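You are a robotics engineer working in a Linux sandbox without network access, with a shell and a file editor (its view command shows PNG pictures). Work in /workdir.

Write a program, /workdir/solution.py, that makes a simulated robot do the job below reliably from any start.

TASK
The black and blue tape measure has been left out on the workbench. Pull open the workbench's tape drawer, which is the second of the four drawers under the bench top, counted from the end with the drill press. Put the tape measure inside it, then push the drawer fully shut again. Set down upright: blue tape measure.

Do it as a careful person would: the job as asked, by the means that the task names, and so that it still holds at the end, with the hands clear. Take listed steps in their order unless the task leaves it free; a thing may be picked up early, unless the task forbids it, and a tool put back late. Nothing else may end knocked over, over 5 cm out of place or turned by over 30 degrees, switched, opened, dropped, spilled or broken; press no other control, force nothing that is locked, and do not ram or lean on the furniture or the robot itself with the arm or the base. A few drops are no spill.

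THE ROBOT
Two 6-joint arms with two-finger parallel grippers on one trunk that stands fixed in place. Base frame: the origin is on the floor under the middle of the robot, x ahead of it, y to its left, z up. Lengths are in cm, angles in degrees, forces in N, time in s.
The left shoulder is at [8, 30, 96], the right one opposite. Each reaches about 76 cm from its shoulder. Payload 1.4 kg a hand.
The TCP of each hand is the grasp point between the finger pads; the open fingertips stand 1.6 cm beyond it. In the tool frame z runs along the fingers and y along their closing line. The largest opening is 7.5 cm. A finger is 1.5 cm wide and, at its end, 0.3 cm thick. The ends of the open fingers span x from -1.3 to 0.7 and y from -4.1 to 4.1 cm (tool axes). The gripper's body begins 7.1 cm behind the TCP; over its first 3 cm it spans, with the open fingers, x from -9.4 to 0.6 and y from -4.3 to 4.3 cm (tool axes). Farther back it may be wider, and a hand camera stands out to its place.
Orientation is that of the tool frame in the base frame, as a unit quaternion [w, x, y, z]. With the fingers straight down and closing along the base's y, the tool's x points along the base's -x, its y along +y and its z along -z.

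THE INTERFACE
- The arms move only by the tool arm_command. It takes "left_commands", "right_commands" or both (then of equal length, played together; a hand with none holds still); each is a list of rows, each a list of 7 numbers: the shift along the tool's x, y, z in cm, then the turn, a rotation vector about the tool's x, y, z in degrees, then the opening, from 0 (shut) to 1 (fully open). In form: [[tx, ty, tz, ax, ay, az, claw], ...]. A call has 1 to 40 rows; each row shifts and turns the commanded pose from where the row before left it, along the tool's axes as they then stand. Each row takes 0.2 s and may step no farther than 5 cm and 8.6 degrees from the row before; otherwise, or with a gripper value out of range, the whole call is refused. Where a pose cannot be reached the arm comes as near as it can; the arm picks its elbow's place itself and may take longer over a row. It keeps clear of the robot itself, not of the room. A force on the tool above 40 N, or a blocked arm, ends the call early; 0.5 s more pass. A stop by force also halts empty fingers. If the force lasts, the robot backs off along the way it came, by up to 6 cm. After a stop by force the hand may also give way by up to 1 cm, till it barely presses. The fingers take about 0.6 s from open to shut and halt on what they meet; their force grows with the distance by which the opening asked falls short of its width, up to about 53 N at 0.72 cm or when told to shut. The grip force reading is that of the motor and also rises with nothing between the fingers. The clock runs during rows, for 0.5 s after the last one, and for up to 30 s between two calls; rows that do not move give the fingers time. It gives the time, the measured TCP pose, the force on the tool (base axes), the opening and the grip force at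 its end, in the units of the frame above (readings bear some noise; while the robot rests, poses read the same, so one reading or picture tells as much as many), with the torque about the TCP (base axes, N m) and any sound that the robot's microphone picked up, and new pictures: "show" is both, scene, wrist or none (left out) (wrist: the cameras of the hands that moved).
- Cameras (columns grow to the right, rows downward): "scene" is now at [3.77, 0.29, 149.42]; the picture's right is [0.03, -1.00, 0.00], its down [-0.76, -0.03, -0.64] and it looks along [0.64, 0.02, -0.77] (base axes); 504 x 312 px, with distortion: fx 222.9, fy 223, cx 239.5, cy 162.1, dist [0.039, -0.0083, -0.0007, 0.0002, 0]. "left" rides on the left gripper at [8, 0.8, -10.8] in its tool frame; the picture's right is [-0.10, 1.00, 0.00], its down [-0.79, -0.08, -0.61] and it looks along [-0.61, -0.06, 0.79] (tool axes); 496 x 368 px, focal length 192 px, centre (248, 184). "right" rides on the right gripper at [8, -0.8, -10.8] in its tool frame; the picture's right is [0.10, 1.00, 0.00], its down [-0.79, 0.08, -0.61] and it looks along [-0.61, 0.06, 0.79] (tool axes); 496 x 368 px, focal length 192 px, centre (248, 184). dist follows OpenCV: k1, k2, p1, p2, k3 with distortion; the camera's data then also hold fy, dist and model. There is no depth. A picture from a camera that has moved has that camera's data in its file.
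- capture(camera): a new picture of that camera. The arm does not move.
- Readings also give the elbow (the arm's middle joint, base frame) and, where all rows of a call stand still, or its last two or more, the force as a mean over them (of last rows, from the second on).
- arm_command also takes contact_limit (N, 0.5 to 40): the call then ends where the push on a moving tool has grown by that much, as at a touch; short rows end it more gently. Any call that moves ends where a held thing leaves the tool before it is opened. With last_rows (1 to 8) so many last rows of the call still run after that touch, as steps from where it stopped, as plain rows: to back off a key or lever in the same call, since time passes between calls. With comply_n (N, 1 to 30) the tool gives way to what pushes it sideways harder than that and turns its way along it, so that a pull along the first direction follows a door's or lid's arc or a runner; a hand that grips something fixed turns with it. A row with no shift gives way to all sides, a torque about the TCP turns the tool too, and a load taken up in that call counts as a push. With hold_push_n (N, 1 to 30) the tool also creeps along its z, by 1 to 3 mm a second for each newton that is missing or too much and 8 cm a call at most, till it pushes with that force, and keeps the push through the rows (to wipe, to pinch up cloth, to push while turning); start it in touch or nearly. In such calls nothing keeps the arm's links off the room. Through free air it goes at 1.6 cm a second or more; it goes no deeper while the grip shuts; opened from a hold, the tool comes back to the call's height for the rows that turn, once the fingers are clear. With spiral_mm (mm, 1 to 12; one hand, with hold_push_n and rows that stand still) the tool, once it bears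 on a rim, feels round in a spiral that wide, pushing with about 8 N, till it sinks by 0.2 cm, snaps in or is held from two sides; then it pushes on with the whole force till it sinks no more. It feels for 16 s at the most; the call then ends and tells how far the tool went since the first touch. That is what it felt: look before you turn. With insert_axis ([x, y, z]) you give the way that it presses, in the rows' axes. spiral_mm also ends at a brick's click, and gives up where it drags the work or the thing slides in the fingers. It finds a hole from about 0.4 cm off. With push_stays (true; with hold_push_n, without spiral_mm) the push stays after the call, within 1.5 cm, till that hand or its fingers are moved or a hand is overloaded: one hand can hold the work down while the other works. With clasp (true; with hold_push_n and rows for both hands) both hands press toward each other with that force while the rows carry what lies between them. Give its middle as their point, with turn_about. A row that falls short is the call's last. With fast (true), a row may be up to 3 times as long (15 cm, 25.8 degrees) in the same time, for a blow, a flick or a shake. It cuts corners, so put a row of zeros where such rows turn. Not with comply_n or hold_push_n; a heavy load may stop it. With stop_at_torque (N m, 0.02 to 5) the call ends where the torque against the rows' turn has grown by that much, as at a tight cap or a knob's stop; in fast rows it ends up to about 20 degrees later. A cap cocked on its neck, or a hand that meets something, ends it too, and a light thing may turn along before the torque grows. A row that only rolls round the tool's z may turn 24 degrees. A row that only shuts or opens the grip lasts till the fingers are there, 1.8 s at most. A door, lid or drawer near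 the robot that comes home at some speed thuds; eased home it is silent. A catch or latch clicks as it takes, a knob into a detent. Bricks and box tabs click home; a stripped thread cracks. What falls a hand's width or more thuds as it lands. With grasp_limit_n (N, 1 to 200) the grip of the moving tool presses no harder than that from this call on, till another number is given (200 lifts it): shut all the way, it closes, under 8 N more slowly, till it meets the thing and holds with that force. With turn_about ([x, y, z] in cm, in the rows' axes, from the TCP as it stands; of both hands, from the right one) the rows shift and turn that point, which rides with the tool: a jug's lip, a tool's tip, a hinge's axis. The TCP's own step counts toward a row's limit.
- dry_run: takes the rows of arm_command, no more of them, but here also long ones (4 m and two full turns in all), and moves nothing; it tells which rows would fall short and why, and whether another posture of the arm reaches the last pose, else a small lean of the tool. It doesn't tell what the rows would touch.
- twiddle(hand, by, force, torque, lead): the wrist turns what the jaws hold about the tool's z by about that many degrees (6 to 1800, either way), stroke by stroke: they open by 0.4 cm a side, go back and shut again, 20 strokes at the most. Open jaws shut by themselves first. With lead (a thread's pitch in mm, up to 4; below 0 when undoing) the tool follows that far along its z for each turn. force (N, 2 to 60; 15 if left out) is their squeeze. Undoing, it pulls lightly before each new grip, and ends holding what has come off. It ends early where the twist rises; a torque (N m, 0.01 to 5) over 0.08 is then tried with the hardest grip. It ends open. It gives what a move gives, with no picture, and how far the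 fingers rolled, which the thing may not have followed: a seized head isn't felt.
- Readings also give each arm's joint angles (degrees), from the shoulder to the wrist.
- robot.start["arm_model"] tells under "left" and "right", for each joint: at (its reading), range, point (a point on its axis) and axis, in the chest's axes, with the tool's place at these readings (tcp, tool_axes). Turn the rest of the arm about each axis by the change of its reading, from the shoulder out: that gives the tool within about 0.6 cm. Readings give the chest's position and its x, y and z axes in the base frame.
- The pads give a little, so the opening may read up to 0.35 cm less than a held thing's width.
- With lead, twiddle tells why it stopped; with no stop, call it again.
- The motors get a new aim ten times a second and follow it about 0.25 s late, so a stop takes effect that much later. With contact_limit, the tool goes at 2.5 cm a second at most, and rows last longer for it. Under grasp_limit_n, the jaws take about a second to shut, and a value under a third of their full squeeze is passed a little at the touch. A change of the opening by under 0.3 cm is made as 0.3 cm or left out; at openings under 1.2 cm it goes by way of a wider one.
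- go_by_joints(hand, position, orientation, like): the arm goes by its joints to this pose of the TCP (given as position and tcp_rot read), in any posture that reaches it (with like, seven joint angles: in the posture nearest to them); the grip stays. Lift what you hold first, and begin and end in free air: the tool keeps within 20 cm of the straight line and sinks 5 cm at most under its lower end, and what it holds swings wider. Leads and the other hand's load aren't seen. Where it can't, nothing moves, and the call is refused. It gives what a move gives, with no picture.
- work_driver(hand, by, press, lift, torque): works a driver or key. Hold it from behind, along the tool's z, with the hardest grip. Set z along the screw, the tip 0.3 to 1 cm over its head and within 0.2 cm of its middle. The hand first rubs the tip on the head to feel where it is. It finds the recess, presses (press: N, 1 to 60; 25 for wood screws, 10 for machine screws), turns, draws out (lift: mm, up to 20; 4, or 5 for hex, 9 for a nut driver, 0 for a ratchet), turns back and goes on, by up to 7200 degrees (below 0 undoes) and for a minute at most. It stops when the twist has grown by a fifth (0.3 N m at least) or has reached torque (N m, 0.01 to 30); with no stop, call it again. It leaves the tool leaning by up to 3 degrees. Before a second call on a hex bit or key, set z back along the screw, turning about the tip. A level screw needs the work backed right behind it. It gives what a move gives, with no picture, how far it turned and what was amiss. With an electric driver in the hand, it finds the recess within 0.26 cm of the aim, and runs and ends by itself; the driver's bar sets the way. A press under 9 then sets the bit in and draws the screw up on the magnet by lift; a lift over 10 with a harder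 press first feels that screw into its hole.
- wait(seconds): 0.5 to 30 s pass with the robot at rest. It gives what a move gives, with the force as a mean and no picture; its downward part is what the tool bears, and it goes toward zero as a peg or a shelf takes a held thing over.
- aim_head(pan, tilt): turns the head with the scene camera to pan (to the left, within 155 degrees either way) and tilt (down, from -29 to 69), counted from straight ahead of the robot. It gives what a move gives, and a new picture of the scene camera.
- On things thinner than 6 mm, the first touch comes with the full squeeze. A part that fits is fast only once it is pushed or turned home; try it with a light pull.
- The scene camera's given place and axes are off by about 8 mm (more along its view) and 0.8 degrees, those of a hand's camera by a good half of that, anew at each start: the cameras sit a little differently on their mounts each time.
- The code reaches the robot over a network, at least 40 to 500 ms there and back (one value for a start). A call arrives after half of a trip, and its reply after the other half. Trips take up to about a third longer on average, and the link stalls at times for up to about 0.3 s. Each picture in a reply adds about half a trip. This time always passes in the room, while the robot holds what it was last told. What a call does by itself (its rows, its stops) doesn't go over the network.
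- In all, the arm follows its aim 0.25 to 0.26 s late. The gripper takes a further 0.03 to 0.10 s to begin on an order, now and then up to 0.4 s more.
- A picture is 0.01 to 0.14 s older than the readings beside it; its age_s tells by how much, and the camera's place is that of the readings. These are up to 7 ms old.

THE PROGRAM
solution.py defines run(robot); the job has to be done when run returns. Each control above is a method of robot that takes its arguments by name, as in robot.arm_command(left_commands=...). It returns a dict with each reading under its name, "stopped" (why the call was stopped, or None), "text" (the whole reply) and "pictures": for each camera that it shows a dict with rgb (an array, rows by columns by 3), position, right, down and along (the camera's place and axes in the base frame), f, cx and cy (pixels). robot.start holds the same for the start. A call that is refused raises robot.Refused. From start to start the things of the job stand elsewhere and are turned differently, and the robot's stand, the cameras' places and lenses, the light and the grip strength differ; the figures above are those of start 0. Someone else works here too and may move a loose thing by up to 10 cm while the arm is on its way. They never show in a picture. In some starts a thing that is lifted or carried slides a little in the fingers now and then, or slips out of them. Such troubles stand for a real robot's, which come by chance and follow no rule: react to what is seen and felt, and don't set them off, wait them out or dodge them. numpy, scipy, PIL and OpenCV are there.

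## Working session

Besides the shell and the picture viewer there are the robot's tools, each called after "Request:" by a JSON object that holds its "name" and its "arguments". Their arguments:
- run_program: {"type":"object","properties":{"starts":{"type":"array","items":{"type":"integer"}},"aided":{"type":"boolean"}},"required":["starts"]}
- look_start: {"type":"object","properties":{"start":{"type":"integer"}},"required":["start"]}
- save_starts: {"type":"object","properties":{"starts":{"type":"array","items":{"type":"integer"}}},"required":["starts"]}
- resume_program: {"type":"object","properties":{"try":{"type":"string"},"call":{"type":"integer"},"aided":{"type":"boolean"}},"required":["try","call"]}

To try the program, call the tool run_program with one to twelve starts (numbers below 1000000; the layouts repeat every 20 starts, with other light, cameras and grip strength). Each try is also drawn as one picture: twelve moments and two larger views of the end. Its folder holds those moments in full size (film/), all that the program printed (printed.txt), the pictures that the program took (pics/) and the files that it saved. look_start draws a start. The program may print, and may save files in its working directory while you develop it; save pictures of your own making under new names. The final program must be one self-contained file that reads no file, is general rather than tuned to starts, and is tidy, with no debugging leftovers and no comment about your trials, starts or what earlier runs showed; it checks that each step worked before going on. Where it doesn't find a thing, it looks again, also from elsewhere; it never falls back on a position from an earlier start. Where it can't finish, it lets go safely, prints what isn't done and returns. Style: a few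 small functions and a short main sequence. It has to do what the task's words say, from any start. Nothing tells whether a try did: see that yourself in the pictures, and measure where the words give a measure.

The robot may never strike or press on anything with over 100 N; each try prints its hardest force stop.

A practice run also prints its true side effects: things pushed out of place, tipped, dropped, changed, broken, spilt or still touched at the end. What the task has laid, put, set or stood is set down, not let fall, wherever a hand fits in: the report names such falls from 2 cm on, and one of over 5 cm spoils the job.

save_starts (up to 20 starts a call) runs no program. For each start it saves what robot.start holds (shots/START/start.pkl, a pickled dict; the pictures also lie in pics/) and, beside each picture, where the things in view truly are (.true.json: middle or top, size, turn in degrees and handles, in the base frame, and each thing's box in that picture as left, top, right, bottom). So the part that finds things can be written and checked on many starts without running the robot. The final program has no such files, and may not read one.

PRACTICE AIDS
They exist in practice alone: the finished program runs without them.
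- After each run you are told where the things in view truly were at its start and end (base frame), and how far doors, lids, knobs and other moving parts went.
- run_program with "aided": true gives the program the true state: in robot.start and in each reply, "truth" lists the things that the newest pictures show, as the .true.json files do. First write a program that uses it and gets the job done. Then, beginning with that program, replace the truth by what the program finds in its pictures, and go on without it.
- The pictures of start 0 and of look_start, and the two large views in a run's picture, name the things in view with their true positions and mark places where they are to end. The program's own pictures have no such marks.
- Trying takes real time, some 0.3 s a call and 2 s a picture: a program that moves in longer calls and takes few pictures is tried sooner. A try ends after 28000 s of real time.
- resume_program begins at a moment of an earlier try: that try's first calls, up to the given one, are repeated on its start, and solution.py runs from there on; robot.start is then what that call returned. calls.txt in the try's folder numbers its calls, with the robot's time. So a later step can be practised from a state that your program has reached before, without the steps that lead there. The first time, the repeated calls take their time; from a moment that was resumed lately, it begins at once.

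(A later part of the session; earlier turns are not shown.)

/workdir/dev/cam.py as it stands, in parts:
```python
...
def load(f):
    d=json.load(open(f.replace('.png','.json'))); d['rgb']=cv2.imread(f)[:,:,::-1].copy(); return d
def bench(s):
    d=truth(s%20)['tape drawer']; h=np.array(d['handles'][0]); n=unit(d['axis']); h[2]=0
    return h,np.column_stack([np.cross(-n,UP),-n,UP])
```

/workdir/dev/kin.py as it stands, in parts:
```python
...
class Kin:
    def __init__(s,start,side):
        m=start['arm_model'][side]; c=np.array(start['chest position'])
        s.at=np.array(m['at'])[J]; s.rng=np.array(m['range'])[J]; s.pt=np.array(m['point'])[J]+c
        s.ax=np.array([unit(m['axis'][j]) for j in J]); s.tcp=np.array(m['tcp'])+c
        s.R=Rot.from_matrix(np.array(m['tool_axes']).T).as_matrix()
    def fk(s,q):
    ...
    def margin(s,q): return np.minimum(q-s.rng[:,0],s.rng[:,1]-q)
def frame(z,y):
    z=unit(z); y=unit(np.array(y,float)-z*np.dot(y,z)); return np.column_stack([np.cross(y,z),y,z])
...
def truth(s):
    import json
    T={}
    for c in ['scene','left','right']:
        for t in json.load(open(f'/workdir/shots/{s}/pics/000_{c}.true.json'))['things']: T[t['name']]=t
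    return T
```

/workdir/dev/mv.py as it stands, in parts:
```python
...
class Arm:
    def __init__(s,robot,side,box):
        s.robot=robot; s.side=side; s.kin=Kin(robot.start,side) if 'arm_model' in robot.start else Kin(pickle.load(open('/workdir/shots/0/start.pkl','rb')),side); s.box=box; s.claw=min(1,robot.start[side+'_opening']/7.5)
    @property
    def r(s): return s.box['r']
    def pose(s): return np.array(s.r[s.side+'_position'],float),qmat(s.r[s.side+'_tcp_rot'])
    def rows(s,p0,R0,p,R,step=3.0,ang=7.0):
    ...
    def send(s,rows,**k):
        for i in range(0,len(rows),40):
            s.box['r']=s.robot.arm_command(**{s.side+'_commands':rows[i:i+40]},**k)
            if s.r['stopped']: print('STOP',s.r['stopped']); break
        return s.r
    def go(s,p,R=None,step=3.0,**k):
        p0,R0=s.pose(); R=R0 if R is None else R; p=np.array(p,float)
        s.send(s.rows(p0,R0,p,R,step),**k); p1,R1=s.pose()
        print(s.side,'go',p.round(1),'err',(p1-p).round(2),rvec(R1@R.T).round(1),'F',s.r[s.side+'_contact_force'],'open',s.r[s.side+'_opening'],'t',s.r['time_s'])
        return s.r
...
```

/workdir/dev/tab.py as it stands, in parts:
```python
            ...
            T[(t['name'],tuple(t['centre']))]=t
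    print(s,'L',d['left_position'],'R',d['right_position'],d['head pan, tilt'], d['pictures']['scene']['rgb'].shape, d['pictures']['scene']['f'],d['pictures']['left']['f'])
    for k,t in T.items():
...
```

View /workdir/viz/a.png

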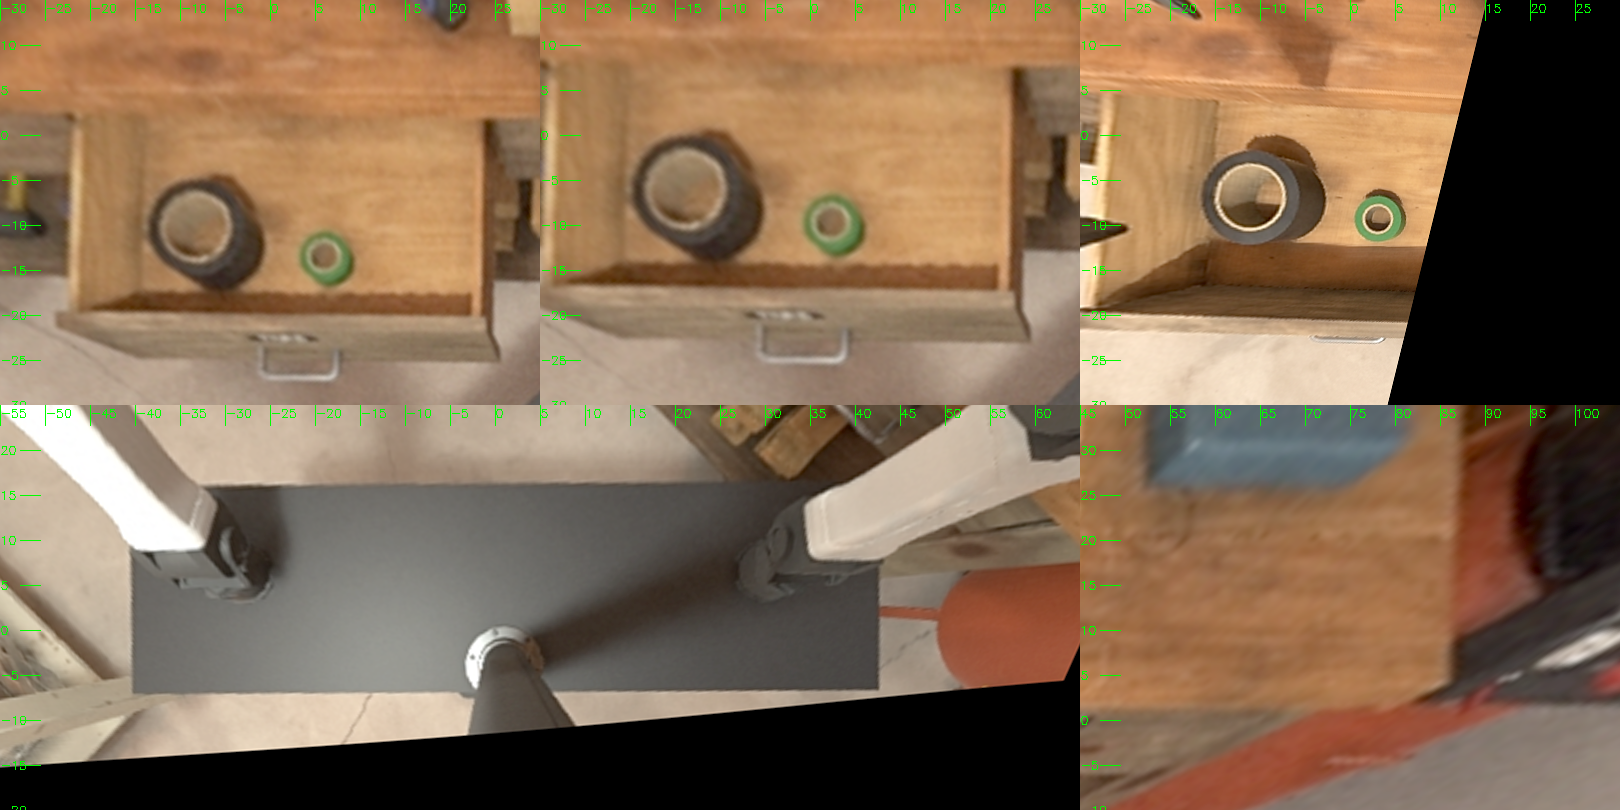

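```bash
mkdir -p /workdir/src; cd /workdir/src; cat > a_head.py <<'E'
"""Open the workbench's tape drawer, stand the tape measure in it and shut it again.

Lengths are in cm, angles in degrees.  The bench frame has u along the bench front
towards the drill press, d into the bench and z up; its origin is on the floor under
the middle of the shut tape drawer's handle.
"""
from collections import namedtuple

import cv2
import numpy as np
from scipy.ndimage import gaussian_filter, map_coordinates
from scipy.optimize import least_squares, minimize
from scipy.spatial import cKDTree
from scipy.spatial.transform import Rotation

UP = np.array([0.0, 0.0, 1.0])

# The workbench and its drawers.
TOP_Z, TOP_UNDER_Z, EDGE_D, ENDS_U = 90.0, 85.5, 3.2, (-133.0, 85.5)
PITCH = 47.5
DRAWERS_U = PITCH * np.array([1.0, 0.0, -1.0, -2.0])    # from the drill press end
FRONT_D, FRONT_Z, FRONT_HALF = 3.5, (73.0, 85.2), 23.4
HANDLE_Z, HANDLE_HALF = 79.0, 4.8
LABEL_Z, LABEL_SIZE = 82.8, (8.0, 2.0)
FLOOR_Z, INNER_HALF, INNER_D = 75.4, 20.75, 6.4
PULL = 28.0

# The robot.
CHEST_FRONT_X = 16.0
FULL_OPEN = 7.5


class Trouble(Exception):
    """A step did not work."""


# ---------------------------------------------------------------- geometry

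def turn(rotvec):
    """Rotation matrix of a rotation vector in degrees."""
    return Rotation.from_rotvec(rotvec, degrees=True).as_matrix()


def rotvec(matrix):
    return Rotation.from_matrix(matrix).as_rotvec(degrees=True)


def yawed(angle):
    return turn(np.multiply.outer(angle, UP))


def bearing(vector):
    return np.degrees(np.arctan2(vector[..., 1], vector[..., 0]))


def wrapped(angle):
    return (angle + 180.0) % 360.0 - 180.0


def dot(a, b):
    return np.sum(a * b, axis=-1)


def grid(*axes):
    """All combinations of the given values, as points along the last axis."""
    return np.stack(np.meshgrid(*axes, indexing="ij"), axis=-1).astype(float)


class Pose:
    """A place p with axes R, or an array of them."""

    def __init__(self, p, R):
        p, R = np.asarray(p, float), np.asarray(R, float)
        shape = np.broadcast_shapes(p.shape[:-1], R.shape[:-2])
        self.p, self.R = np.broadcast_to(p, shape + (3,)), np.broadcast_to(R, shape + (3, 3))

    def __matmul__(self, other):
        return Pose(self.p + (self.R @ other.p[..., None])[..., 0], self.R @ other.R)

    def __getitem__(self, index):
        return Pose(self.p[index], self.R[index])

    def inverse(self):
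        back = np.swapaxes(self.R, -1, -2)
        return Pose(-(back @ self.p[..., None])[..., 0], back)

    def outer(self, points):
        """Points given in this frame, in the surrounding frame."""
        points = np.asarray(points, float)
        if self.p.ndim == 1:
            return points @ self.R.T + self.p
        return points @ np.swapaxes(self.R, -1, -2) + self.p[..., None, :]

    def inner(self, points):
        return (np.asarray(points, float) - self.p) @ self.R

    def shifted(self, by):
        return Pose(self.p + by, self.R)

    def backed(self, distance):
        """The pose drawn back along its own z."""
        return self.shifted(-np.asarray(distance)[..., None] * self.R[..., 2])


def between(a, b, count):
    """Poses on the straight way from a (left out) to b."""
    t = np.arange(1, count + 1)[:, None] / count
    return Pose(a.p + t * (b.p - a.p), a.R @ turn(t * rotvec(a.R.T @ b.R)))


FINGERS_DOWN = np.diag([-1.0, 1.0, -1.0])


def leaning(heading, tilt):
    """Tool axes with the fingers swung up from straight down towards the heading."""
    return yawed(heading) @ turn(np.multiply.outer(tilt, [0.0, -1.0, 0.0])) @ FINGERS_DOWN

E
cat > b_arm.py <<'E'

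# ---------------------------------------------------------------- arms

class Arm:
    """One arm: its kinematics, its newest readings and its moves.

    A posture is (swing, elevations of upper arm, forearm and wrist link, wrist yaw, roll).
    """

    def __init__(self, robot, side):
        self.robot, self.side, self.reading = robot, side, robot.start
        self.gap = robot.start[side + "_opening"]
        model = robot.start["arm_model"][side]
        chest = np.array(robot.start["chest position"])
        base, shoulder, _, elbow, wrist, yaw_point, roll_point = np.array(model["point"]) + chest
        tool = Pose(model["tcp"] + chest, Rotation.from_matrix(np.transpose(model["tool_axes"])).as_matrix())
        hub = roll_point + tool.R[:, 2] * dot(yaw_point - roll_point, tool.R[:, 2])
        self.base = np.array([base[0], base[1], shoulder[2]])
        self.links = np.linalg.norm([shoulder - self.base, elbow - shoulder, wrist - elbow, hub - wrist], axis=1)
        self.hub = tool.inner(hub)
        joints = [0, 1, 3, 4, 5, 6]
        room = np.array(model["range"])[joints] - np.array(model["at"])[joints, None]
        self.limits = room + self.bends(self.solve(tool)[0])[:, None]
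        self.limits[[0, 4, 5]] = np.outer([100.0, *np.ptp(room[4:], axis=1) / 2], [-1, 1])
        outward = np.sign(base[1])
        self.rest = Pose([30.0, 38.0 * outward, 108.0], leaning(20.0 * outward, 22.0))

    @staticmethod
    def bends(posture):
        swing, upper, fore, wrist, yaw, roll = np.moveaxis(posture, -1, 0)
        return np.stack([swing, -upper, upper - fore, fore - wrist, yaw, roll], axis=-1)

    def solve(self, pose):
        """The posture for a tool pose, and how far the arm could still stretch."""
        offset, upper, fore, wrist = self.links
        hub = pose.p + pose.R @ self.hub - self.base
        swing = bearing(hub)
        local = np.swapaxes(yawed(swing), -1, -2) @ pose.R
        ahead, aside, above = np.moveaxis(local[..., 2], -1, 0)
        dip, yaw = np.arctan2(above, ahead), np.arcsin(np.clip(aside, -1, 1))
        dip = np.where(dip > np.pi / 2, dip - 2 * np.pi, dip)
        hinge = np.stack([-np.sin(dip), 0 * dip, np.cos(dip)], axis=-1)
        roll = np.arctan2(dot(hinge, local[..., 1]), -dot(hinge, local[..., 0]))
        x = np.hypot(hub[..., 0], hub[..., 1]) - offset - wrist * np.cos(dip)
        z = hub[..., 2] - wrist * np.sin(dip)
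        span = np.hypot(x, z)
        rise = np.arccos(np.clip((upper**2 + span**2 - fore**2) / (2 * upper * span), -1, 1))
        drop = np.arccos(np.clip((fore**2 + span**2 - upper**2) / (2 * fore * span), -1, 1))
        chord = np.arctan2(z, x)
        angles = np.degrees([chord + rise, chord - drop, dip, yaw, roll])
        return np.stack([swing, *angles], axis=-1), upper + fore - span

    def unfold(self, posture):
        """The tool pose of a posture, and points along the forearm and wrist."""
        swing, upper, fore, wrist, yaw, roll = np.moveaxis(posture, -1, 0)

        def along(elevation):
            a, e = np.radians(swing), np.radians(elevation)
            return np.stack([np.cos(a) * np.cos(e), np.sin(a) * np.cos(e), np.sin(e)], axis=-1)

        elbow = self.base + self.links[0] * along(0 * swing) + self.links[1] * along(upper)
        knuckle = elbow + self.links[2] * along(fore)
        hub = knuckle + self.links[3] * along(wrist)
        R = leaning(swing, wrist + 90) @ turn(np.multiply.outer(yaw, [-1.0, 0, 0])) @ yawed(roll)
        points = [elbow, (2 * elbow + knuckle) / 3, (elbow + 2 * knuckle) / 3, knuckle, hub + 6 * along(wrist + 90)]
        return Pose(hub - R @ self.hub, R), np.stack(points, axis=-2)

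    def ease(self, pose):
        """Degrees left to the nearest joint limit; a nearly stretched arm counts as one."""
        posture, stretch = self.solve(pose)
        bends = self.bends(posture)
        room = np.minimum(bends - self.limits[:, 0], self.limits[:, 1] - bends)
        return np.minimum(room.min(axis=-1), 8.0 * stretch)

    @property
    def pose(self):
        w, x, y, z = self.reading[self.side + "_tcp_rot"]
        return Pose(self.reading[self.side + "_position"], Rotation.from_quat([x, y, z, w]).as_matrix())

    @property
    def opening(self):
        return self.reading[self.side + "_opening"]

    @property
    def force(self):
        return np.array(self.reading.get(self.side + "_mean force", self.reading[self.side + "_contact_force"]))

    def send(self, steps, **options):
        """Play steps (shift and turn); tells whether all of them ran."""
        rows = [[*map(float, step), min(1.0, self.gap / FULL_OPEN)] for step in steps]
        for first in range(0, len(rows), 40):
            options[self.side + "_commands"] = rows[first:first + 40]
            self.reading = self.robot.arm_command(**options)
            if self.reading["stopped"]:
                print(f"{self.side} arm stopped: {self.reading['stopped']}")
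                return False
        return True

    def follow(self, poses, pace=3.0, **options):
        """Move through the poses, by at most `pace` cm a row."""
        steps, last = [], self.pose
        for goal in poses:
            whole = last.inverse() @ goal
            count = max(np.linalg.norm(whole.p) / pace, np.linalg.norm(rotvec(whole.R)) / min(8.0, 4 * pace))
            for pose in between(last, goal, int(count) + 1):
                step = last.inverse() @ pose
                steps.append([*step.p, *rotvec(step.R)])
                last = pose
        return self.send(steps, **options)

    def go(self, goal, pace=3.0, within=None):
        """Move straight to the goal; with `within`, make up for the soft joints' lag."""
        arrived = self.follow([goal], pace)
        for _ in range(3 if within else 0):
            if not arrived or np.linalg.norm(goal.p - self.pose.p) < within:
                break
            arrived = self.follow([goal], 1.0)
        return arrived

    def nudge(self, shift, pace=1.0):
        """Shift the arm's aim and let it come to rest."""
        count = int(np.linalg.norm(shift) / pace) + 1
        return self.send([[*(shift @ self.pose.R / count), 0, 0, 0]] * count + [np.zeros(6)] * 3)

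    def grip(self, gap, **options):
        self.gap = gap
        return self.send([np.zeros(6)] * 3, **options)

    def look(self):
        return Camera(self.robot.capture(camera=self.side)["pictures"][self.side])

    def travel(self, goal, room):
        """Swing to the goal through free air, drawing the arm in on the way if need be."""
        t = np.linspace(0, 1, 25)[:, None]
        start, end = self.solve(self.pose)[0], self.solve(goal)[0]
        direct = start + t * (end - start)
        inward = (self.solve(self.rest)[0] - direct) * [0, 1, 1, 1, 0, 0] * np.sin(np.pi * t)
        ways = self.unfold(direct + np.linspace(0, 1, 6)[:, None, None] * inward)[0]
        clear = np.minimum(room.clearance(self, ways, max(self.gap, self.opening)), 4.0)
        best = np.argmax(clear.mean(axis=1) + clear.min(axis=1) - 0.02 * np.arange(6))
        if clear[best].min() < min(0.5, clear[best, 0], clear[best, -1]) - 0.2:
            raise Trouble(f"the {self.side} arm has no free way")
        stride = int(np.clip(60 / np.abs(end - start).max().clip(1), 1, 6))
        self.follow([*ways[best][stride:-1:stride], goal])
        if np.linalg.norm(self.pose.p - goal.p) > 4.0:
            raise Trouble(f"the {self.side} arm did not get to its goal")


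def hand_balls(gap):
    """Balls (x, y, z, radius; tool frame) that cover the hand."""
    balls = [(7.5, 0, -10.8, 1.8), (3.5, 0, -10.8, 1.0)] + [(-4.4, 0, z, 3.0) for z in (-10, -14, -17)]
    for side in (-1, 1):
        balls += [(0, side * (gap / 2 + 0.2), 1.1, 0.5), (-0.6, side * (gap / 2 + 0.5), -1.2, 1.3)]
        balls += [(x, side * (gap / 2 + 1.2), -5.2, 1.4) for x in (-0.5, -3, -5.5, -8.3)]
        balls += [(x, side * 3.0, -7.5, 1.6) for x in (-0.8, -4.4, -8)]
    return np.array(balls, float)


class Room:
    """What the arms must keep clear of: the bench, the drawer and loose things."""

    def __init__(self, bench):
        self.bench, self.pulled, self.clutter = bench, 0.0, {}

    def boxes(self):
        front, (low, rim) = FRONT_D - self.pulled, FRONT_Z
        boxes = [(*ENDS_U, EDGE_D, 80, low, TOP_Z),
                 (*ENDS_U, 38, 80, TOP_Z, 150),                       # appliances along the wall
                 (PITCH, ENDS_U[1], 18, 80, TOP_Z, 170),              # drill press
                 (-FRONT_HALF, FRONT_HALF, front, INNER_D - self.pulled, low, rim),
                 (-FRONT_HALF, FRONT_HALF, front, INNER_D, low, FLOOR_Z),
                 (-FRONT_HALF + 1, -INNER_HALF, front, INNER_D, low, rim),
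                 (INNER_HALF, FRONT_HALF - 1, front, INNER_D, low, rim)]
        return np.array(boxes).reshape(-1, 3, 2)

    def distance(self, points, solid=True):
        """Distance of points (base frame) from the furniture, if solid, and from loose things."""
        local = self.bench.inner(points)
        least = np.full(local.shape[:-1], 99.0)
        for box in self.boxes() if solid else ():
            out = np.maximum(box[:, 0] - local, local - box[:, 1])
            least = np.minimum(least, np.linalg.norm(np.maximum(out, 0), axis=-1) + np.minimum(out.max(axis=-1), 0))
        for tops in self.clutter.values():
            near = local[..., 2] < tops[:, 2].max(initial=0) + 8
            if near.any():
                level = np.minimum(local[near], [np.inf, np.inf, np.inf])
                flat, index = cKDTree(tops[:, :2]).query(level[:, :2])
                least[near] = np.minimum(least[near], np.hypot(flat, np.maximum(level[:, 2] - tops[index, 2], 0)))
        return least

    def clearance(self, arm, poses, gap):
        """Least distance of the hand and forearm from anything, for each tool pose."""
        balls = hand_balls(gap)
        hand = self.distance(poses.outer(balls[:, :3])) - balls[:, 3]
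        forearm = self.distance(arm.unfold(arm.solve(poses)[0])[1]) - 4.0
        return np.minimum(hand.min(axis=-1), forearm.min(axis=-1))

E
cd ..; cat > dev/t4.py <<'E'
import pickle,numpy as np
exec(open('src/a_head.py').read()+open('src/b_arm.py').read())
import sys; sys.path.insert(0,'dev'); import kin
class Rb: pass
for s in (0,13):
  r=Rb(); r.start=pickle.load(open(f'shots/{s}/start.pkl','rb'))
  for side in ('left','right'):
    a=Arm(r,side); k=kin.Kin(r.start,side); print(a.links.round(2),a.hub.round(2),a.limits.round(1).tolist(),a.ease(a.rest))
    rng=np.random.default_rng(0); E=[]
    for i in range(200):
        q=np.array([0,30,90,10,90,0])+rng.uniform(-1,1,6)*[60,30,50,70,70,110]
        p,R,_,_=k.fk(q); po,st=a.solve(Pose(p,R)); P,_=a.unfold(po)
        b=a.bends(po); E.append([np.linalg.norm(P.p-p),np.linalg.norm(rotvec(P.R.T@R)),abs(np.minimum(b-a.limits[:,0],a.limits[:,1]-b)-k.margin(q))[1:].max()])
    print(np.max(E,0),np.median(E,0))
E
python3 dev/t4.py
```

```text
[ 2.   26.4  25.22  7.4 ] [ -4.4    0.   -16.63] [[-100.0, 100.0], [-178.0, 28.0], [-11.8, 161.2], [-74.2, 101.8], [-88.0, 88.0], [-118.0, 118.0]] 10.468037978692763
[6.51223174e-14 1.29704633e-13 2.47785142e+02] [1.67581169e-14 2.33235006e-14 9.03746558e-03]
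[ 2.   26.4  25.22  7.4 ] [ -4.4   -0.   -16.62] [[-100.0, 100.0], [-178.0, 28.0], [-11.8, 161.2], [-74.2, 101.8], [-88.0, 88.0], [-118.0, 118.0]] 10.482906782103711
[4.32571158e-14 5.54669417e-14 2.47795395e+02] [1.43214467e-14 1.22283389e-14 8.61670450e-03]
[ 2.   26.4  25.22  7.4 ] [ -4.4    0.   -16.62] [[-100.0, 100.0], [-178.0, 28.0], [-11.8, 161.2], [-74.2, 101.8], [-88.0, 88.0], [-118.0, 118.0]] 10.502312001584144
[4.29643401e-14 6.40081712e-14 2.47780127e+02] [1.46482138e-14 1.04519211e-14 1.55046296e-02]
[ 2.   26.4  25.23  7.4 ] [ -4.4    0.   -16.63] [[-100.0, 100.0], [-178.0, 28.0], [-11.7, 161.3], [-74.2, 101.8], [-88.0, 88.0], [-118.0, 118.0]] 10.493217757148173
[4.83221303e-14 7.23249794e-14 2.47792322e+02] [1.46482138e-14 1.32737200e-14 7.69757008e-03]
```

```bash
cd /workdir/src; python3 - <<'E'
s=open('b_arm.py').read()
s=s.replace("""                 (-FRONT_HALF, FRONT_HALF, front, INNER_D, low, FLOOR_Z),
""","")
s=s.replace("""                level = np.minimum(local[near], [np.inf, np.inf, np.inf])
                flat, index = cKDTree(tops[:, :2]).query(level[:, :2])
                least[near] = np.minimum(least[near], np.hypot(flat, np.maximum(level[:, 2] - tops[index, 2], 0)))
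""","""                flat, index = cKDTree(tops[:, :2]).query(local[near][:, :2])
                above = np.maximum(local[near][:, 2] - tops[index, 2], 0)
                least[near] = np.minimum(least[near], np.hypot(flat, above))
""")
open('b_arm.py','w').write(s)
s=open('a_head.py').read()
s=s.replace("""PULL = 28.0
""","""PULL = 28.0

# The tape measure: x towards its mouth, y across it, z up, from the middle of its box.
TAPE_HALF = np.array([3.6, 1.6, 3.35])
""").replace("""FULL_OPEN = 7.5
""","""FULL_OPEN, TAPE_GAP, HANDLE_GAP = 7.5, 6.6, 4.2
""")
open('a_head.py','w').write(s)
E
cat > d_plan.py <<'E'

# ---------------------------------------------------------------- planning

Plan = namedtuple("Plan", "score arm grip way")


def plan_handle(arms, room):
    """The arm, the tool pose on the shut drawer's handle, and how far to pull."""
    bench = room.bench
    corners = bench.outer([[-FRONT_HALF, FRONT_D, 0], [FRONT_HALF, FRONT_D, 0]])
    pull = min(PULL, (corners[:, 0].min() - CHEST_FRONT_X - 3.5) / max(bench.R[0, 1], 0.1))
    tilt, roll = grid([60, 55, 50, 45], [-90, 90]).reshape(-1, 2).T
    holds = bench @ Pose([0, 0, HANDLE_Z], leaning(90.0, tilt) @ yawed(roll))
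    along = holds[:, None].shifted(-np.linspace(0, pull, 8)[:, None] * bench.R[:, 1])
    options = []
    for arm in arms:
        ease = np.minimum(arm.ease(along), arm.ease(along.backed(8.0))).min(axis=1)
        score = np.minimum(ease, 10.0) + 0.1 * tilt
        options.append((score.max(), ease[score.argmax()], arm, holds[score.argmax()]))
    _, ease, arm, hold = max(options, key=lambda option: option[0])
    if ease < 0:
        raise Trouble("the drawer's handle is out of reach")
    return arm, hold, pull


def tape_grips():
    """Tool poses in the tape measure's frame, across its flat sides, and their drawbacks."""
    heading, tilt, height = grid([0, 180], np.arange(-24, 66, 4), [0.6, 1.6]).reshape(-1, 3).T
    places = np.stack([0 * height - 0.3, 0 * height, height], axis=-1)
    return Pose(places, leaning(heading, tilt)), 0.02 * np.abs(tilt - 24) + 0.4 * height


def rate_picks(arm, room, tools):
    """How well the arm can come in to each of these tool poses and lift from it; below 0: not."""
    way_in = tools[..., None].backed(np.array([0.0, 5.0, 11.0]))
    ease = np.minimum(arm.ease(way_in).min(axis=-1), arm.ease(tools.shifted(2.5 * UP)))
    lowest = (tools.outer(hand_balls(TAPE_GAP)[:, :3])[..., 2] - hand_balls(TAPE_GAP)[:, 3]).min(axis=-1)
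    clear = room.clearance(arm, way_in, TAPE_GAP).min(axis=-1)
    score = 1.0 + 0.1 * np.minimum(ease, 14.0) + np.clip(clear, -1.0, 2.2)
    return np.where((ease > 2.0) & (lowest > 0), score, -99.0)


def standing(room, u, d, z):
    """Upright poses of the tape measure over a grid of the bench frame, at all headings."""
    spots = grid(u, d, np.arange(-180, 180, 15)).reshape(-1, 3)
    places = np.column_stack([spots[:, :2], np.full(len(spots), z + TAPE_HALF[2])])
    return room.bench @ Pose(places, yawed(spots[:, 2]))


def tape_clearance(room, tapes, solid=True):
    balls = tapes.outer([[x, 0, 1.0] for x in (-2, 0, 2)])
    return room.distance(balls, solid).min(axis=-1) - 2.0


def carry_way(arm, room, grip, tape, goal):
    """Tape measure poses that lead low over bench and drawer to above the goal, or None."""
    for lift in (2.5, 6.5):
        level = TOP_Z + TAPE_HALF[2] + lift
        start, end = (pose.shifted((level - pose.p[2]) * UP) for pose in (tape, goal))
        way = between(start, end, 8)
        u, d, z = room.bench.inner(way.p).T
        u = np.where(d < EDGE_D + 3, np.clip(u, 3 - INNER_HALF, INNER_HALF - 3), u)
        way = [start, *Pose(room.bench.outer(np.column_stack([u, d, z])), way.R)]
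        poses = Pose([pose.p for pose in way], [pose.R for pose in way])
        low_clear = room.distance(poses.p - TAPE_HALF[2] * UP, solid=False)[2:].min()
        if arm.ease(poses @ grip).min() > 1.0 and (lift > 3 or low_clear > 3.5):
            return [*way, goal]
    return None


def plan_set_down(arm, room, grip, tape, goals, worth):
    """The best of the goals that the arm can bring the tape measure to with this grip."""
    tools = goals @ grip
    ease = arm.ease(tools)
    usable = np.flatnonzero((ease > 4.0) & (worth > -50))
    if not len(usable):
        return None
    clear = room.clearance(arm, tools[usable], TAPE_GAP - 0.6)
    twist = np.abs(wrapped(bearing(goals.R[usable, :, 0]) - bearing(tape.R[:, 0])))
    score = worth[usable] + np.minimum(clear, 4.5) + 0.08 * np.minimum(ease[usable], 15.0) - 0.005 * twist
    order = np.argsort(-score)
    for index in order[clear[order] > 1.5][:40:3]:
        way = carry_way(arm, room, grip, tape, goals[usable[index]])
        if way:
            return Plan(score[index], arm, grip, way)
    return None


def drawer_goals(room):
    goals = standing(room, np.arange(-16, 17, 2.0), np.arange(INNER_D + 5 - room.pulled, -2, 2.0), FLOOR_Z)
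    clear = tape_clearance(room, goals)
    return goals, np.where(clear > 2.0, np.minimum(clear, 4.5), -99.0)


def bench_goals(room, arm, tape):
    """Free spots of the bench top from which the arm can take the tape measure steeply."""
    goals = standing(room, np.arange(-30, 31, 3.0), np.arange(EDGE_D + 6, 25, 3.0), TOP_Z)
    clear = tape_clearance(room, goals, solid=False)
    regrip = goals @ Pose([0, 0, 0], leaning(np.array([[0.0], [180.0]]), 32.0))
    ease = arm.ease(regrip).max(axis=0)
    worth = np.minimum(clear, 5.0) + 0.1 * np.minimum(ease, 15.0) - 0.08 * np.linalg.norm(goals.p - tape.p, axis=1)
    return goals, np.where((clear > 2.5) & (ease > 8.0), worth, -99.0)


def plan_move(arms, room, tape):
    """A grip and a way into the drawer or, failing that, to a handier spot on the bench."""
    grips, drawback = tape_grips()
    ratings = [(arm, rate_picks(arm, room, tape @ grips) - drawback) for arm in arms]
    for choose in (lambda arm: drawer_goals(room), lambda arm: bench_goals(room, arm, tape)):
        plans = []
        for arm, rating in ratings:
            best = [i for i in np.argsort(-rating)[:12] if rating[i] > -50]
            goals = choose(arm) if best else None
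            for i in best:
                plan = plan_set_down(arm, room, grips[i], tape, *goals)
                if plan:
                    plans.append(plan._replace(score=plan.score + 2 * rating[i]))
        if plans:
            return max(plans, key=lambda plan: plan.score)
    raise Trouble("the tape measure cannot be reached")

E
cd ..; cat > dev/t5.py <<'E'
import pickle,numpy as np,time
exec(open('src/a_head.py').read()+open('src/b_arm.py').read()+open('src/d_plan.py').read())
import sys; sys.path.insert(0,'dev'); import kin,cam
class Rb: pass
def disc(u,d,r,z):
    g=grid(np.arange(-r,r+.1,.7),np.arange(-r,r+.1,.7)).reshape(-1,2); g=g[np.hypot(*g.T)<r]+[u,d]; return np.column_stack([g,np.full(len(g),z)])
def rect(u0,u1,d0,d1,z): return grid(np.arange(u0,u1,.7),np.arange(d0,d1,.7),[z]).reshape(-1,3)
def setup(s):
    r=Rb(); r.start=pickle.load(open(f'shots/{s}/start.pkl','rb')); arms=[Arm(r,x) for x in('left','right')]
    room=Room(Pose(*cam.bench(s))); arm,hold,pull=plan_handle(arms,room); room.pulled=pull
    room.clutter={'d':np.vstack([disc(-12,17.4-pull,6.5,80.4),disc(2,15.4-pull,3.5,80.4)]),'b':np.vstack([rect(26.3,37,8.5,28,94),rect(-40,-28,6,20,94)])}
    t=kin.truth(s)['tape measure']; return arms,room,arm,hold,pull,Pose(t['centre'],yawed(t['yaw']))
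def descr(p,room,tape):
    tool=tape@p.grip; g=p.way[-1]
    return f"{p.arm.side} tilt {np.degrees(np.arctan2(tool.R[2,0]*-1,-tool.R[2,2])):.0f} head {bearing(tool.R[:,1])-90:.0f} h {p.grip.p[2]} ease {p.arm.ease(tool):.0f} -> {room.bench.inner(g.p).round(0)} hd {wrapped(bearing((g@p.grip).R[:,1])-90):.0f} clear {room.clearance(p.arm,g@p.grip,6):.1f} lift {p.way[0].p[2]-93.35:.1f}"
if __name__=='__main__':
  for s in range(20):
    arms,room,arm,hold,pull,tape=setup(s); t0=time.time()
    try:
        p=plan_move(arms,room,tape); d=descr(p,room,tape)
        if p.way[-1].p[2]>90: t2=p.way[-1]; d+='\n      then '+descr(plan_move(arms,room,t2),room,t2)
    except Trouble as e: d=str(e)
    print(s,arm.side,'%.0f %+.0f %.1f'%(np.degrees(np.arccos(-hold.R[2,2])),hold.R[:,0]@room.bench.R[:,0],pull),room.bench.inner(tape.p)[:2].round(0),d,'%.1fs'%(time.time()-t0))
E
python3 dev/t5.py
```

```text
Traceback (most recent call last):
  File "/workdir/dev/t5.py", line 18, in <module>
    arms,room,arm,hold,pull,tape=setup(s); t0=time.time()
                                 ~~~~~^^^
  File "/workdir/dev/t5.py", line 10, in setup
    room=Room(Pose(*cam.bench(s))); arm,hold,pull=plan_handle(arms,room); room.pulled=pull
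                                                  ~~~~~~~~~~~^^^^^^^^^^^
  File "<string>", line 333, in plan_handle
  File "<string>", line 190, in ease
  File "<string>", line 158, in solve
  File "<string>", line 52, in yawed
  File "<string>", line 44, in turn
  File "scipy/spatial/transform/_rotation.pyx", line 1280, in scipy.spatial.transform._rotation.Rotation.from_rotvec
ValueError: Expected `rot_vec` to have shape (3,) or (N, 3), got (8, 8, 3)
```

```bash
cd /workdir; python3 - <<'E'
s=open('src/a_head.py').read()
s=s.replace('''def turn(rotvec):
    """Rotation matrix of a rotation vector in degrees."""
    return Rotation.from_rotvec(rotvec, degrees=True).as_matrix()
''','''def turn(vectors):
    """Rotation matrices of rotation vectors in degrees."""
    flat = np.array(vectors, float).reshape(-1, 3)
    return Rotation.from_rotvec(flat, degrees=True).as_matrix().reshape(np.shape(vectors) + (3,))
''').replace("Rotation.from_matrix(matrix).as_rotvec","Rotation.from_matrix(np.array(matrix)).as_rotvec")
open('src/a_head.py','w').write(s)
s=open('src/d_plan.py').read()
s=s.replace("tools[..., None].backed","tools[:, None].backed")
open('src/d_plan.py','w').write(s)
E
python3 dev/t5.py
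```

```text
0 left 50 +1 28.0 [18. 12.] right tilt 24 head 0 h 0.6 ease 39 -> [12. -7. 79.] hd -45 clear 2.4 lift 2.5 0.2s
1 left 60 +1 28.0 [14.  8.] right tilt 28 head 26 h 0.6 ease 37 -> [ 12. -13.  79.] hd 120 clear 2.5 lift 2.5 0.2s
2 left 60 +1 28.0 [20.  7.] right tilt 24 head 23 h 0.6 ease 39 -> [12. -7. 79.] hd -30 clear 2.2 lift 2.5 0.2s
3 left 45 +1 26.9 [11. 11.] right tilt 40 head -4 h 0.6 ease 65 -> [10. -6. 79.] hd -15 clear 2.3 lift 2.5 0.2s
4 right 60 +1 28.0 [12.  9.] right tilt 52 head 42 h 0.6 ease 25 -> [10. -5. 79.] hd 30 clear 2.5 lift 2.5 0.2s
5 left 60 +1 28.0 [19.  9.] right tilt 24 head 26 h 0.6 ease 35 -> [12. -7. 79.] hd -30 clear 2.2 lift 2.5 0.2s
6 left 60 +1 28.0 [17.  5.] left tilt 60 head -54 h 0.6 ease 24 -> [10. -5. 79.] hd -15 clear 2.2 lift 2.5 0.1s
7 left 50 +1 28.0 [12. 10.] right tilt 28 head -12 h 0.6 ease 39 -> [10. -7. 79.] hd -15 clear 2.2 lift 2.5 0.2s
8 left 50 +1 28.0 [18. 10.] right tilt 32 head -44 h 0.6 ease 38 -> [10. -7. 79.] hd -15 clear 2.3 lift 2.5 0.2s
9 left 50 +1 28.0 [ 9. 10.] right tilt 64 head -52 h 0.6 ease 27 -> [10. -5. 79.] hd -15 clear 2.3 lift 2.5 0.1s
10 left 50 +1 28.0 [15. 10.] the tape measure cannot be reached 0.0s
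11 left 60 +1 28.0 [19. 10.] the tape measure cannot be reached 0.0s
12 left 60 +1 28.0 [22. 12.] right tilt 36 head -38 h 1.6 ease 43 -> [10. -7. 79.] hd -15 clear 2.5 lift 2.5 0.2s
13 right 55 -1 28.0 [9. 8.] left tilt 64 head -56 h 1.6 ease 9 -> [12. -7. 79.] hd -60 clear 2.4 lift 2.5 0.0s
14 left 50 +1 28.0 [4. 5.] right tilt 32 head 0 h 0.6 ease 33 -> [10. -7. 79.] hd -15 clear 2.2 lift 2.5 0.2s
15 left 60 +1 28.0 [11. 10.] right tilt 52 head -45 h 0.6 ease 36 -> [10. -5. 79.] hd -15 clear 2.2 lift 2.5 0.2s
16 left 50 +1 28.0 [ 6. 11.] right tilt 36 head 50 h 0.6 ease 21 -> [10. -7. 79.] hd -15 clear 2.1 lift 2.5 0.2s
17 left 45 +1 26.9 [9. 5.] right tilt 28 head 51 h 0.6 ease 37 -> [ 12. -12.  79.] hd 120 clear 1.9 lift 2.5 0.2s
18 left 55 +1 28.0 [15.  9.] right tilt 32 head -48 h 0.6 ease 38 -> [12. -7. 79.] hd -75 clear 2.5 lift 2.5 0.2s
19 left 60 +1 28.0 [19.  6.] left tilt 64 head -55 h 0.6 ease 28 -> [12. -5. 79.] hd -60 clear 2.4 lift 2.5 0.2s
```

```bash
cd /workdir; cat > dev/t6.py <<'E'
import sys; sys.path.insert(0,'dev')
from t5 import *
for s in (4,6,9,10,11,13,15,19):
    arms,room,arm,hold,pull,tape=setup(s); a=arms[0] if s==13 else arms[1]
    tilts=np.arange(-32,70,8.); print(s,'tilts     ',tilts.astype(int))
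    for hd in (0,180):
      for bank,tw in ((0,0),(8,0),(-8,0),(0,15),(0,-15)):
        T=tape@Pose([0,0,0],turn([bank,0,tw]))@Pose([-0.3,0,0.6],leaning(hd+0*tilts,tilts))
        e=np.minimum(a.ease(T),a.ease(T.backed(5.0)))
        if e.max()>0 and (bank==tw==0 or e.max()>0): print('  ',hd,bank,tw,e.astype(int).tolist())
E
python3 dev/t6.py
```

```text
4 tilts      [-32 -24 -16  -8   0   8  16  24  32  40  48  56  64]
   180 0 0 [-238, -219, -197, -174, -148, -121, -93, -63, -37, -11, 13, 37, 59]
   180 8 0 [-232, -211, -189, -164, -138, -110, -81, -52, -27, -2, 21, 45, 66]
   180 -8 0 [-245, -226, -206, -183, -159, -132, -104, -75, -46, -20, 4, 29, 53]
   180 0 15 [-224, -207, -187, -166, -144, -121, -96, -71, -46, -24, -1, 19, 40]
   180 0 -15 [-245, -225, -202, -177, -150, -121, -91, -60, -32, -5, 20, 45, 68]
6 tilts      [-32 -24 -16  -8   0   8  16  24  32  40  48  56  64]
   0 0 0 [-53, -43, -33, -22, -18, -16, -2, 4, 9, 14, 17, 19, 20]
   0 8 0 [-35, -23, -19, -11, 1, 9, 15, 20, 24, 28, 31, 32, 24]
   0 -8 0 [-70, -62, -54, -46, -36, -27, -20, -19, -10, -2, 2, 6, 7]
   0 0 15 [-77, -64, -49, -34, -18, -14, 4, 15, 24, 32, 40, 36, 28]
   180 0 0 [15, 11, 6, 0, -6, -22, -26, -29, -35, -46, -57, -67, -76]
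   180 8 0 [18, 16, 14, 11, 8, 3, -6, -21, -29, -35, -41, -52, -64]
   180 -8 0 [1, -3, -11, -23, -25, -28, -35, -46, -56, -65, -74, -82, -88]
   180 0 15 [0, 0, -1, -3, -5, -20, -29, -33, -49, -65, -79, -92, -102]
9 tilts      [-32 -24 -16  -8   0   8  16  24  32  40  48  56  64]
   0 0 0 [-97, -86, -74, -62, -49, -36, -23, -10, 0, 11, 19, 26, 25]
   0 8 0 [-80, -66, -52, -38, -23, -9, 2, 14, 21, 28, 34, 34, 26]
   0 -8 0 [-114, -105, -95, -84, -73, -61, -49, -36, -23, -10, -2, 9, 18]
   0 0 15 [-120, -106, -90, -73, -55, -36, -16, 3, 20, 32, 43, 40, 33]
   180 0 0 [11, 6, -3, -15, -20, -34, -48, -61, -75, -88, -101, -112, -122]
   180 8 0 [11, 10, 8, 6, -2, -15, -22, -38, -53, -69, -84, -98, -110]
10 tilts      [-32 -24 -16  -8   0   8  16  24  32  40  48  56  64]
   0 8 0 [-22, -19, -16, -4, 2, 7, 10, 12, 14, 14, 12, 9, 2]
   0 0 15 [-68, -56, -45, -33, -20, -15, -3, 6, 13, 19, 24, 29, 24]
   180 0 0 [0, -1, -3, -8, -19, -21, -23, -25, -29, -37, -45, -53, -61]
   180 8 0 [16, 15, 13, 11, 8, 3, -2, -11, -24, -29, -34, -41, -49]
   180 0 15 [12, 11, 8, 1, -8, -23, -26, -32, -46, -59, -71, -82, -92]
11 tilts      [-32 -24 -16  -8   0   8  16  24  32  40  48  56  64]
   0 0 0 [-67, -57, -46, -35, -24, -15, -13, 0, 6, 12, 16, 19, 21]
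   0 8 0 [-49, -37, -24, -15, -8, 4, 12, 18, 23, 27, 30, 33, 24]
   0 -8 0 [-84, -76, -68, -59, -49, -39, -29, -18, -16, -9, 0, 4, 8]
   0 0 15 [-91, -77, -63, -47, -31, -13, -2, 11, 22, 31, 40, 37, 29]
   180 0 0 [14, 9, 3, -3, -19, -22, -25, -36, -48, -59, -71, -81, -91]
   180 8 0 [17, 15, 13, 11, 7, -1, -15, -24, -29, -39, -53, -66, -78]
13 tilts      [-32 -24 -16  -8   0   8  16  24  32  40  48  56  64]
   180 0 0 [-241, -224, -206, -186, -164, -142, -119, -95, -71, -50, -29, -8, 11]
   180 -8 0 [-229, -210, -190, -168, -145, -122, -98, -74, -53, -33, -13, 5, 23]
   180 0 15 [-257, -238, -217, -194, -169, -142, -115, -86, -61, -36, -12, 11, 32]
15 tilts      [-32 -24 -16  -8   0   8  16  24  32  40  48  56  64]
   0 0 0 [-126, -113, -100, -85, -70, -55, -39, -23, -8, 7, 23, 35, 27]
   0 8 0 [-110, -95, -79, -63, -46, -30, -13, 2, 18, 30, 39, 38, 29]
   0 -8 0 [-142, -131, -120, -107, -94, -79, -65, -49, -33, -17, -1, 15, 25]
   0 0 15 [-148, -132, -115, -96, -76, -55, -33, -11, 11, 33, 47, 44, 38]
   180 0 0 [4, 3, -10, -20, -36, -53, -69, -85, -100, -115, -129, -141, -152]
   180 8 0 [4, 3, 2, 0, -11, -27, -45, -62, -80, -97, -113, -128, -141]
19 tilts      [-32 -24 -16  -8   0   8  16  24  32  40  48  56  64]
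   0 0 0 [-47, -37, -26, -21, -19, -6, 1, 8, 13, 17, 20, 23, 24]
   0 8 0 [-30, -23, -20, -5, 4, 11, 17, 22, 26, 30, 33, 32, 24]
   0 -8 0 [-63, -56, -47, -38, -28, -22, -20, -13, -3, 2, 6, 10, 12]
   0 0 15 [-70, -57, -42, -27, -18, -5, 7, 17, 26, 34, 42, 37, 29]
   180 0 0 [17, 14, 9, 3, -3, -12, -27, -30, -34, -40, -51, -61, -70]
   180 8 0 [17, 15, 13, 10, 7, 3, -3, -15, -31, -36, -42, -49, -58]
   180 -8 0 [5, 0, -5, -14, -26, -28, -31, -38, -49, -58, -67, -75, -82]
```

```bash
cd /workdir; python3 - <<'E'
s=open('src/b_arm.py').read()
s=s.replace('''    @property
    def pose(self):''','''    def eased(self, pose, most):
        """The pose with its fingers swung outwards, by up to `most`, as far as reach demands."""
        swings = np.linspace(0, most, 7).reshape((-1,) + (1,) * pose.p.ndim)
        axis = yawed(bearing(pose.p - self.base)) @ [0.0, -1.0, 0.0]
        options = turn(swings * axis) @ pose.R
        score = np.minimum(self.ease(Pose(pose.p, options)), 10.0) - 0.01 * swings[..., 0]
        return Pose(pose.p, np.take_along_axis(options, score.argmax(axis=0)[None, ..., None, None], 0)[0])

    @property
    def pose(self):''')
open('src/b_arm.py','w').write(s)
s=open('src/d_plan.py').read()
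a=s.index('def tape_grips'); b=s.index('def standing')
s=s[:a]+'''def tape_grips():
    """Grips across the flat sides, in the tape measure's frame.

    Gives the tool pose once the fingers have shut, slightly askew poses to come in
    with (shutting squares the tape measure up), and a drawback for each of those.
    """
    heading, tilt, height = grid([0, 180], np.arange(-28, 66, 4), [0.6, 1.6]).reshape(-1, 3).T
    held = Pose(np.column_stack([0 * height - 0.3, 0 * height, height]), leaning(heading, tilt))
    skews = grid([-8, -4, 0, 4, 8], [0], [-12, 0, 12]).reshape(-1, 3)
    askew = Pose(held.p[:, None], turn(skews) @ held.R[:, None])
    drawback = 0.02 * np.abs(tilt - 24) + 0.04 * np.maximum(tilt - 44, 0) + 0.4 * height
    return held, askew, drawback[:, None] + np.abs(skews) @ [0.06, 0, 0.05]


def way_in(arm, tool):
    """The poses from which the hand looks before it takes the tape measure: far, then near."""
    return arm.eased(tool.backed(11.0), 30.0), arm.eased(tool.backed(5.0), 12.0)


def rate_picks(arm, room, tools, ground):
    """How well the arm can come in to each tool pose and lift from it; -99 where it cannot."""
    far, near = way_in(arm, tools)
    lifted = arm.eased(tools.shifted(2.5 * UP), 6.0)
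    ease = np.min([arm.ease(pose) + slack for pose, slack in ((tools, 0), (far, 4), (near, 4), (lifted, 4))], axis=0)
    balls = hand_balls(TAPE_GAP)
    clear = (tools.outer(balls[:, :3])[..., 2] - balls[:, 3]).min(axis=-1) - ground
    usable = (ease > 4.0) & (clear > 1.0)
    for pose in (tools, near, far):
        clear[usable] = np.minimum(clear[usable], room.clearance(arm, pose[usable], TAPE_GAP))
    return np.where(usable, 0.1 * np.minimum(ease, 14.0) + np.clip(clear, -1.0, 2.2), -99.0)


'''+s[b:]
s=s.replace('Plan = namedtuple("Plan", "score arm grip way")','Plan = namedtuple("Plan", "score arm pick grip goal")')
s=s.replace("""        if arm.ease(poses @ grip).min() > 1.0 and (lift > 3 or low_clear > 3.5):
            return [*way, goal]
""","""        tools = arm.eased(poses @ grip, 9.0)
        if arm.ease(tools).min() > 0.0 and (lift > 3 or low_clear > 3.5):
            return tools
""").replace('"""Tape measure poses that lead low over bench and drawer to above the goal, or None."""','"""Tool poses that lead low over bench and drawer to above the goal, or None."""')
s=s.replace("""        way = carry_way(arm, room, grip, tape, goals[usable[index]])
        if way:
            return Plan(score[index], arm, grip, way)
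""","""        if carry_way(arm, room, grip, tape, goals[usable[index]]):
            return Plan(score[index], arm, None, grip, goals[usable[index]])
""")
a=s.index('def plan_move')
s=s[:a]+'''def plan_move(arms, room, tape):
    """A grip and a goal in the drawer or, failing that, at a handier spot on the bench."""
    held, askew, drawback = tape_grips()
    ground = tape.p[2] - TAPE_HALF[2]
    ratings = [(arm, rate_picks(arm, room, tape @ askew, ground) - drawback) for arm in arms]
    for choose in (lambda arm: drawer_goals(room), lambda arm: bench_goals(room, arm, tape)):
        plans = []
        for arm, table in ratings:
            rating, skew = table.max(axis=1), table.argmax(axis=1)
            best = [i for i in np.argsort(-rating)[:14] if rating[i] > -50]
            goals = choose(arm) if best else None
            for i in best:
                plan = plan_set_down(arm, room, held[i], tape, *goals)
                if plan:
                    plans.append(plan._replace(score=plan.score + 2 * rating[i], pick=askew[i, skew[i]]))
        if plans:
            return max(plans, key=lambda plan: plan.score)
    raise Trouble("the tape measure cannot be reached")

'''
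open('src/d_plan.py','w').write(s)
s=open('dev/t5.py').read()
s=s.replace("tool=tape@p.grip; g=p.way[-1]","tool=tape@p.grip; g=p.goal").replace("p.way[-1]","p.goal").replace("lift {p.way[0].p[2]-93.35:.1f}","skew {rotvec(p.pick.R@p.grip.R.T).round(0)+0}").replace("p.arm.ease(tool)","p.arm.ease(tape@p.pick)")
open('dev/t5.py','w').write(s)
E
python3 dev/t5.py
```

```text
0 left 50 +1 28.0 [18. 12.] right tilt 12 head 0 h 0.6 ease 17 -> [12. -9. 79.] hd -45 clear 3.1 skew [0. 0. 0.] 0.3s
1 left 60 +1 28.0 [14.  8.] right tilt 24 head 26 h 0.6 ease 30 -> [12. -7. 79.] hd -45 clear 2.4 skew [0. 0. 0.] 0.3s
2 left 60 +1 28.0 [20.  7.] right tilt 12 head 23 h 0.6 ease 20 -> [12. -9. 79.] hd -30 clear 2.8 skew [0. 0. 0.] 0.3s
3 left 45 +1 26.9 [11. 11.] right tilt 12 head -4 h 0.6 ease 13 -> [ 12. -10.  79.] hd -15 clear 2.5 skew [0. 0. 0.] 0.3s
4 right 60 +1 28.0 [12.  9.] right tilt 48 head 42 h 0.6 ease 13 -> [10. -7. 79.] hd 30 clear 2.2 skew [0. 0. 0.] 0.2s
5 left 60 +1 28.0 [19.  9.] right tilt 12 head 26 h 0.6 ease 14 -> [12. -9. 79.] hd -30 clear 2.8 skew [0. 0. 0.] 0.3s
6 left 60 +1 28.0 [17.  5.] right tilt 20 head -54 h 0.6 ease 14 -> [12. -7. 79.] hd -45 clear 2.5 skew [0. 0. 0.] 0.4s
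7 left 50 +1 28.0 [12. 10.] right tilt 20 head -12 h 0.6 ease 24 -> [12. -7. 79.] hd -45 clear 2.5 skew [0. 0. 0.] 0.3s
8 left 50 +1 28.0 [18. 10.] right tilt 12 head -44 h 0.6 ease 15 -> [12. -9. 79.] hd -45 clear 3.1 skew [0. 0. 0.] 0.3s
9 left 50 +1 28.0 [ 9. 10.] right tilt 32 head -52 h 0.6 ease 14 -> [10. -7. 79.] hd -15 clear 2.2 skew [0. 0. 0.] 0.3s
10 left 50 +1 28.0 [15. 10.] right tilt 20 head -71 h 0.6 ease 15 -> [12. -7. 79.] hd -45 clear 2.5 skew [4. 0. 0.] 0.3s
11 left 60 +1 28.0 [19. 10.] right tilt 24 head -59 h 0.6 ease 13 -> [12. -7. 79.] hd -60 clear 2.2 skew [0. 0. 0.] 0.3s
12 left 60 +1 28.0 [22. 12.] right tilt 24 head -38 h 1.6 ease 27 -> [12. -7. 79.] hd -45 clear 2.6 skew [0. 0. 0.] 0.3s
13 right 55 -1 28.0 [9. 8.] left tilt 52 head -56 h 0.6 ease 10 -> [12. -7. 79.] hd -60 clear 2.6 skew [-8.  0. 12.] 0.1s
14 left 50 +1 28.0 [4. 5.] right tilt 28 head 0 h 0.6 ease 20 -> [10. -7. 79.] hd -15 clear 2.2 skew [0. 0. 0.] 0.4s
15 left 60 +1 28.0 [11. 10.] right tilt 40 head -45 h 0.6 ease 14 -> [10. -5. 79.] hd -30 clear 2.7 skew [0. 0. 0.] 0.3s
16 left 50 +1 28.0 [ 6. 11.] right tilt 36 head 50 h 0.6 ease 21 -> [10. -7. 79.] hd -15 clear 2.1 skew [0. 0. 0.] 0.3s
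17 left 45 +1 26.9 [9. 5.] right tilt 12 head 51 h 0.6 ease 16 -> [ 12. -10.  79.] hd -15 clear 2.5 skew [0. 0. 0.] 0.2s
18 left 55 +1 28.0 [15.  9.] right tilt 20 head -48 h 0.6 ease 24 -> [12. -7. 79.] hd -45 clear 2.5 skew [0. 0. 0.] 0.3s
19 left 60 +1 28.0 [19.  6.] right tilt 20 head -55 h 0.6 ease 17 -> [12. -7. 79.] hd -45 clear 2.5 skew [0. 0. 0.] 0.4s
```

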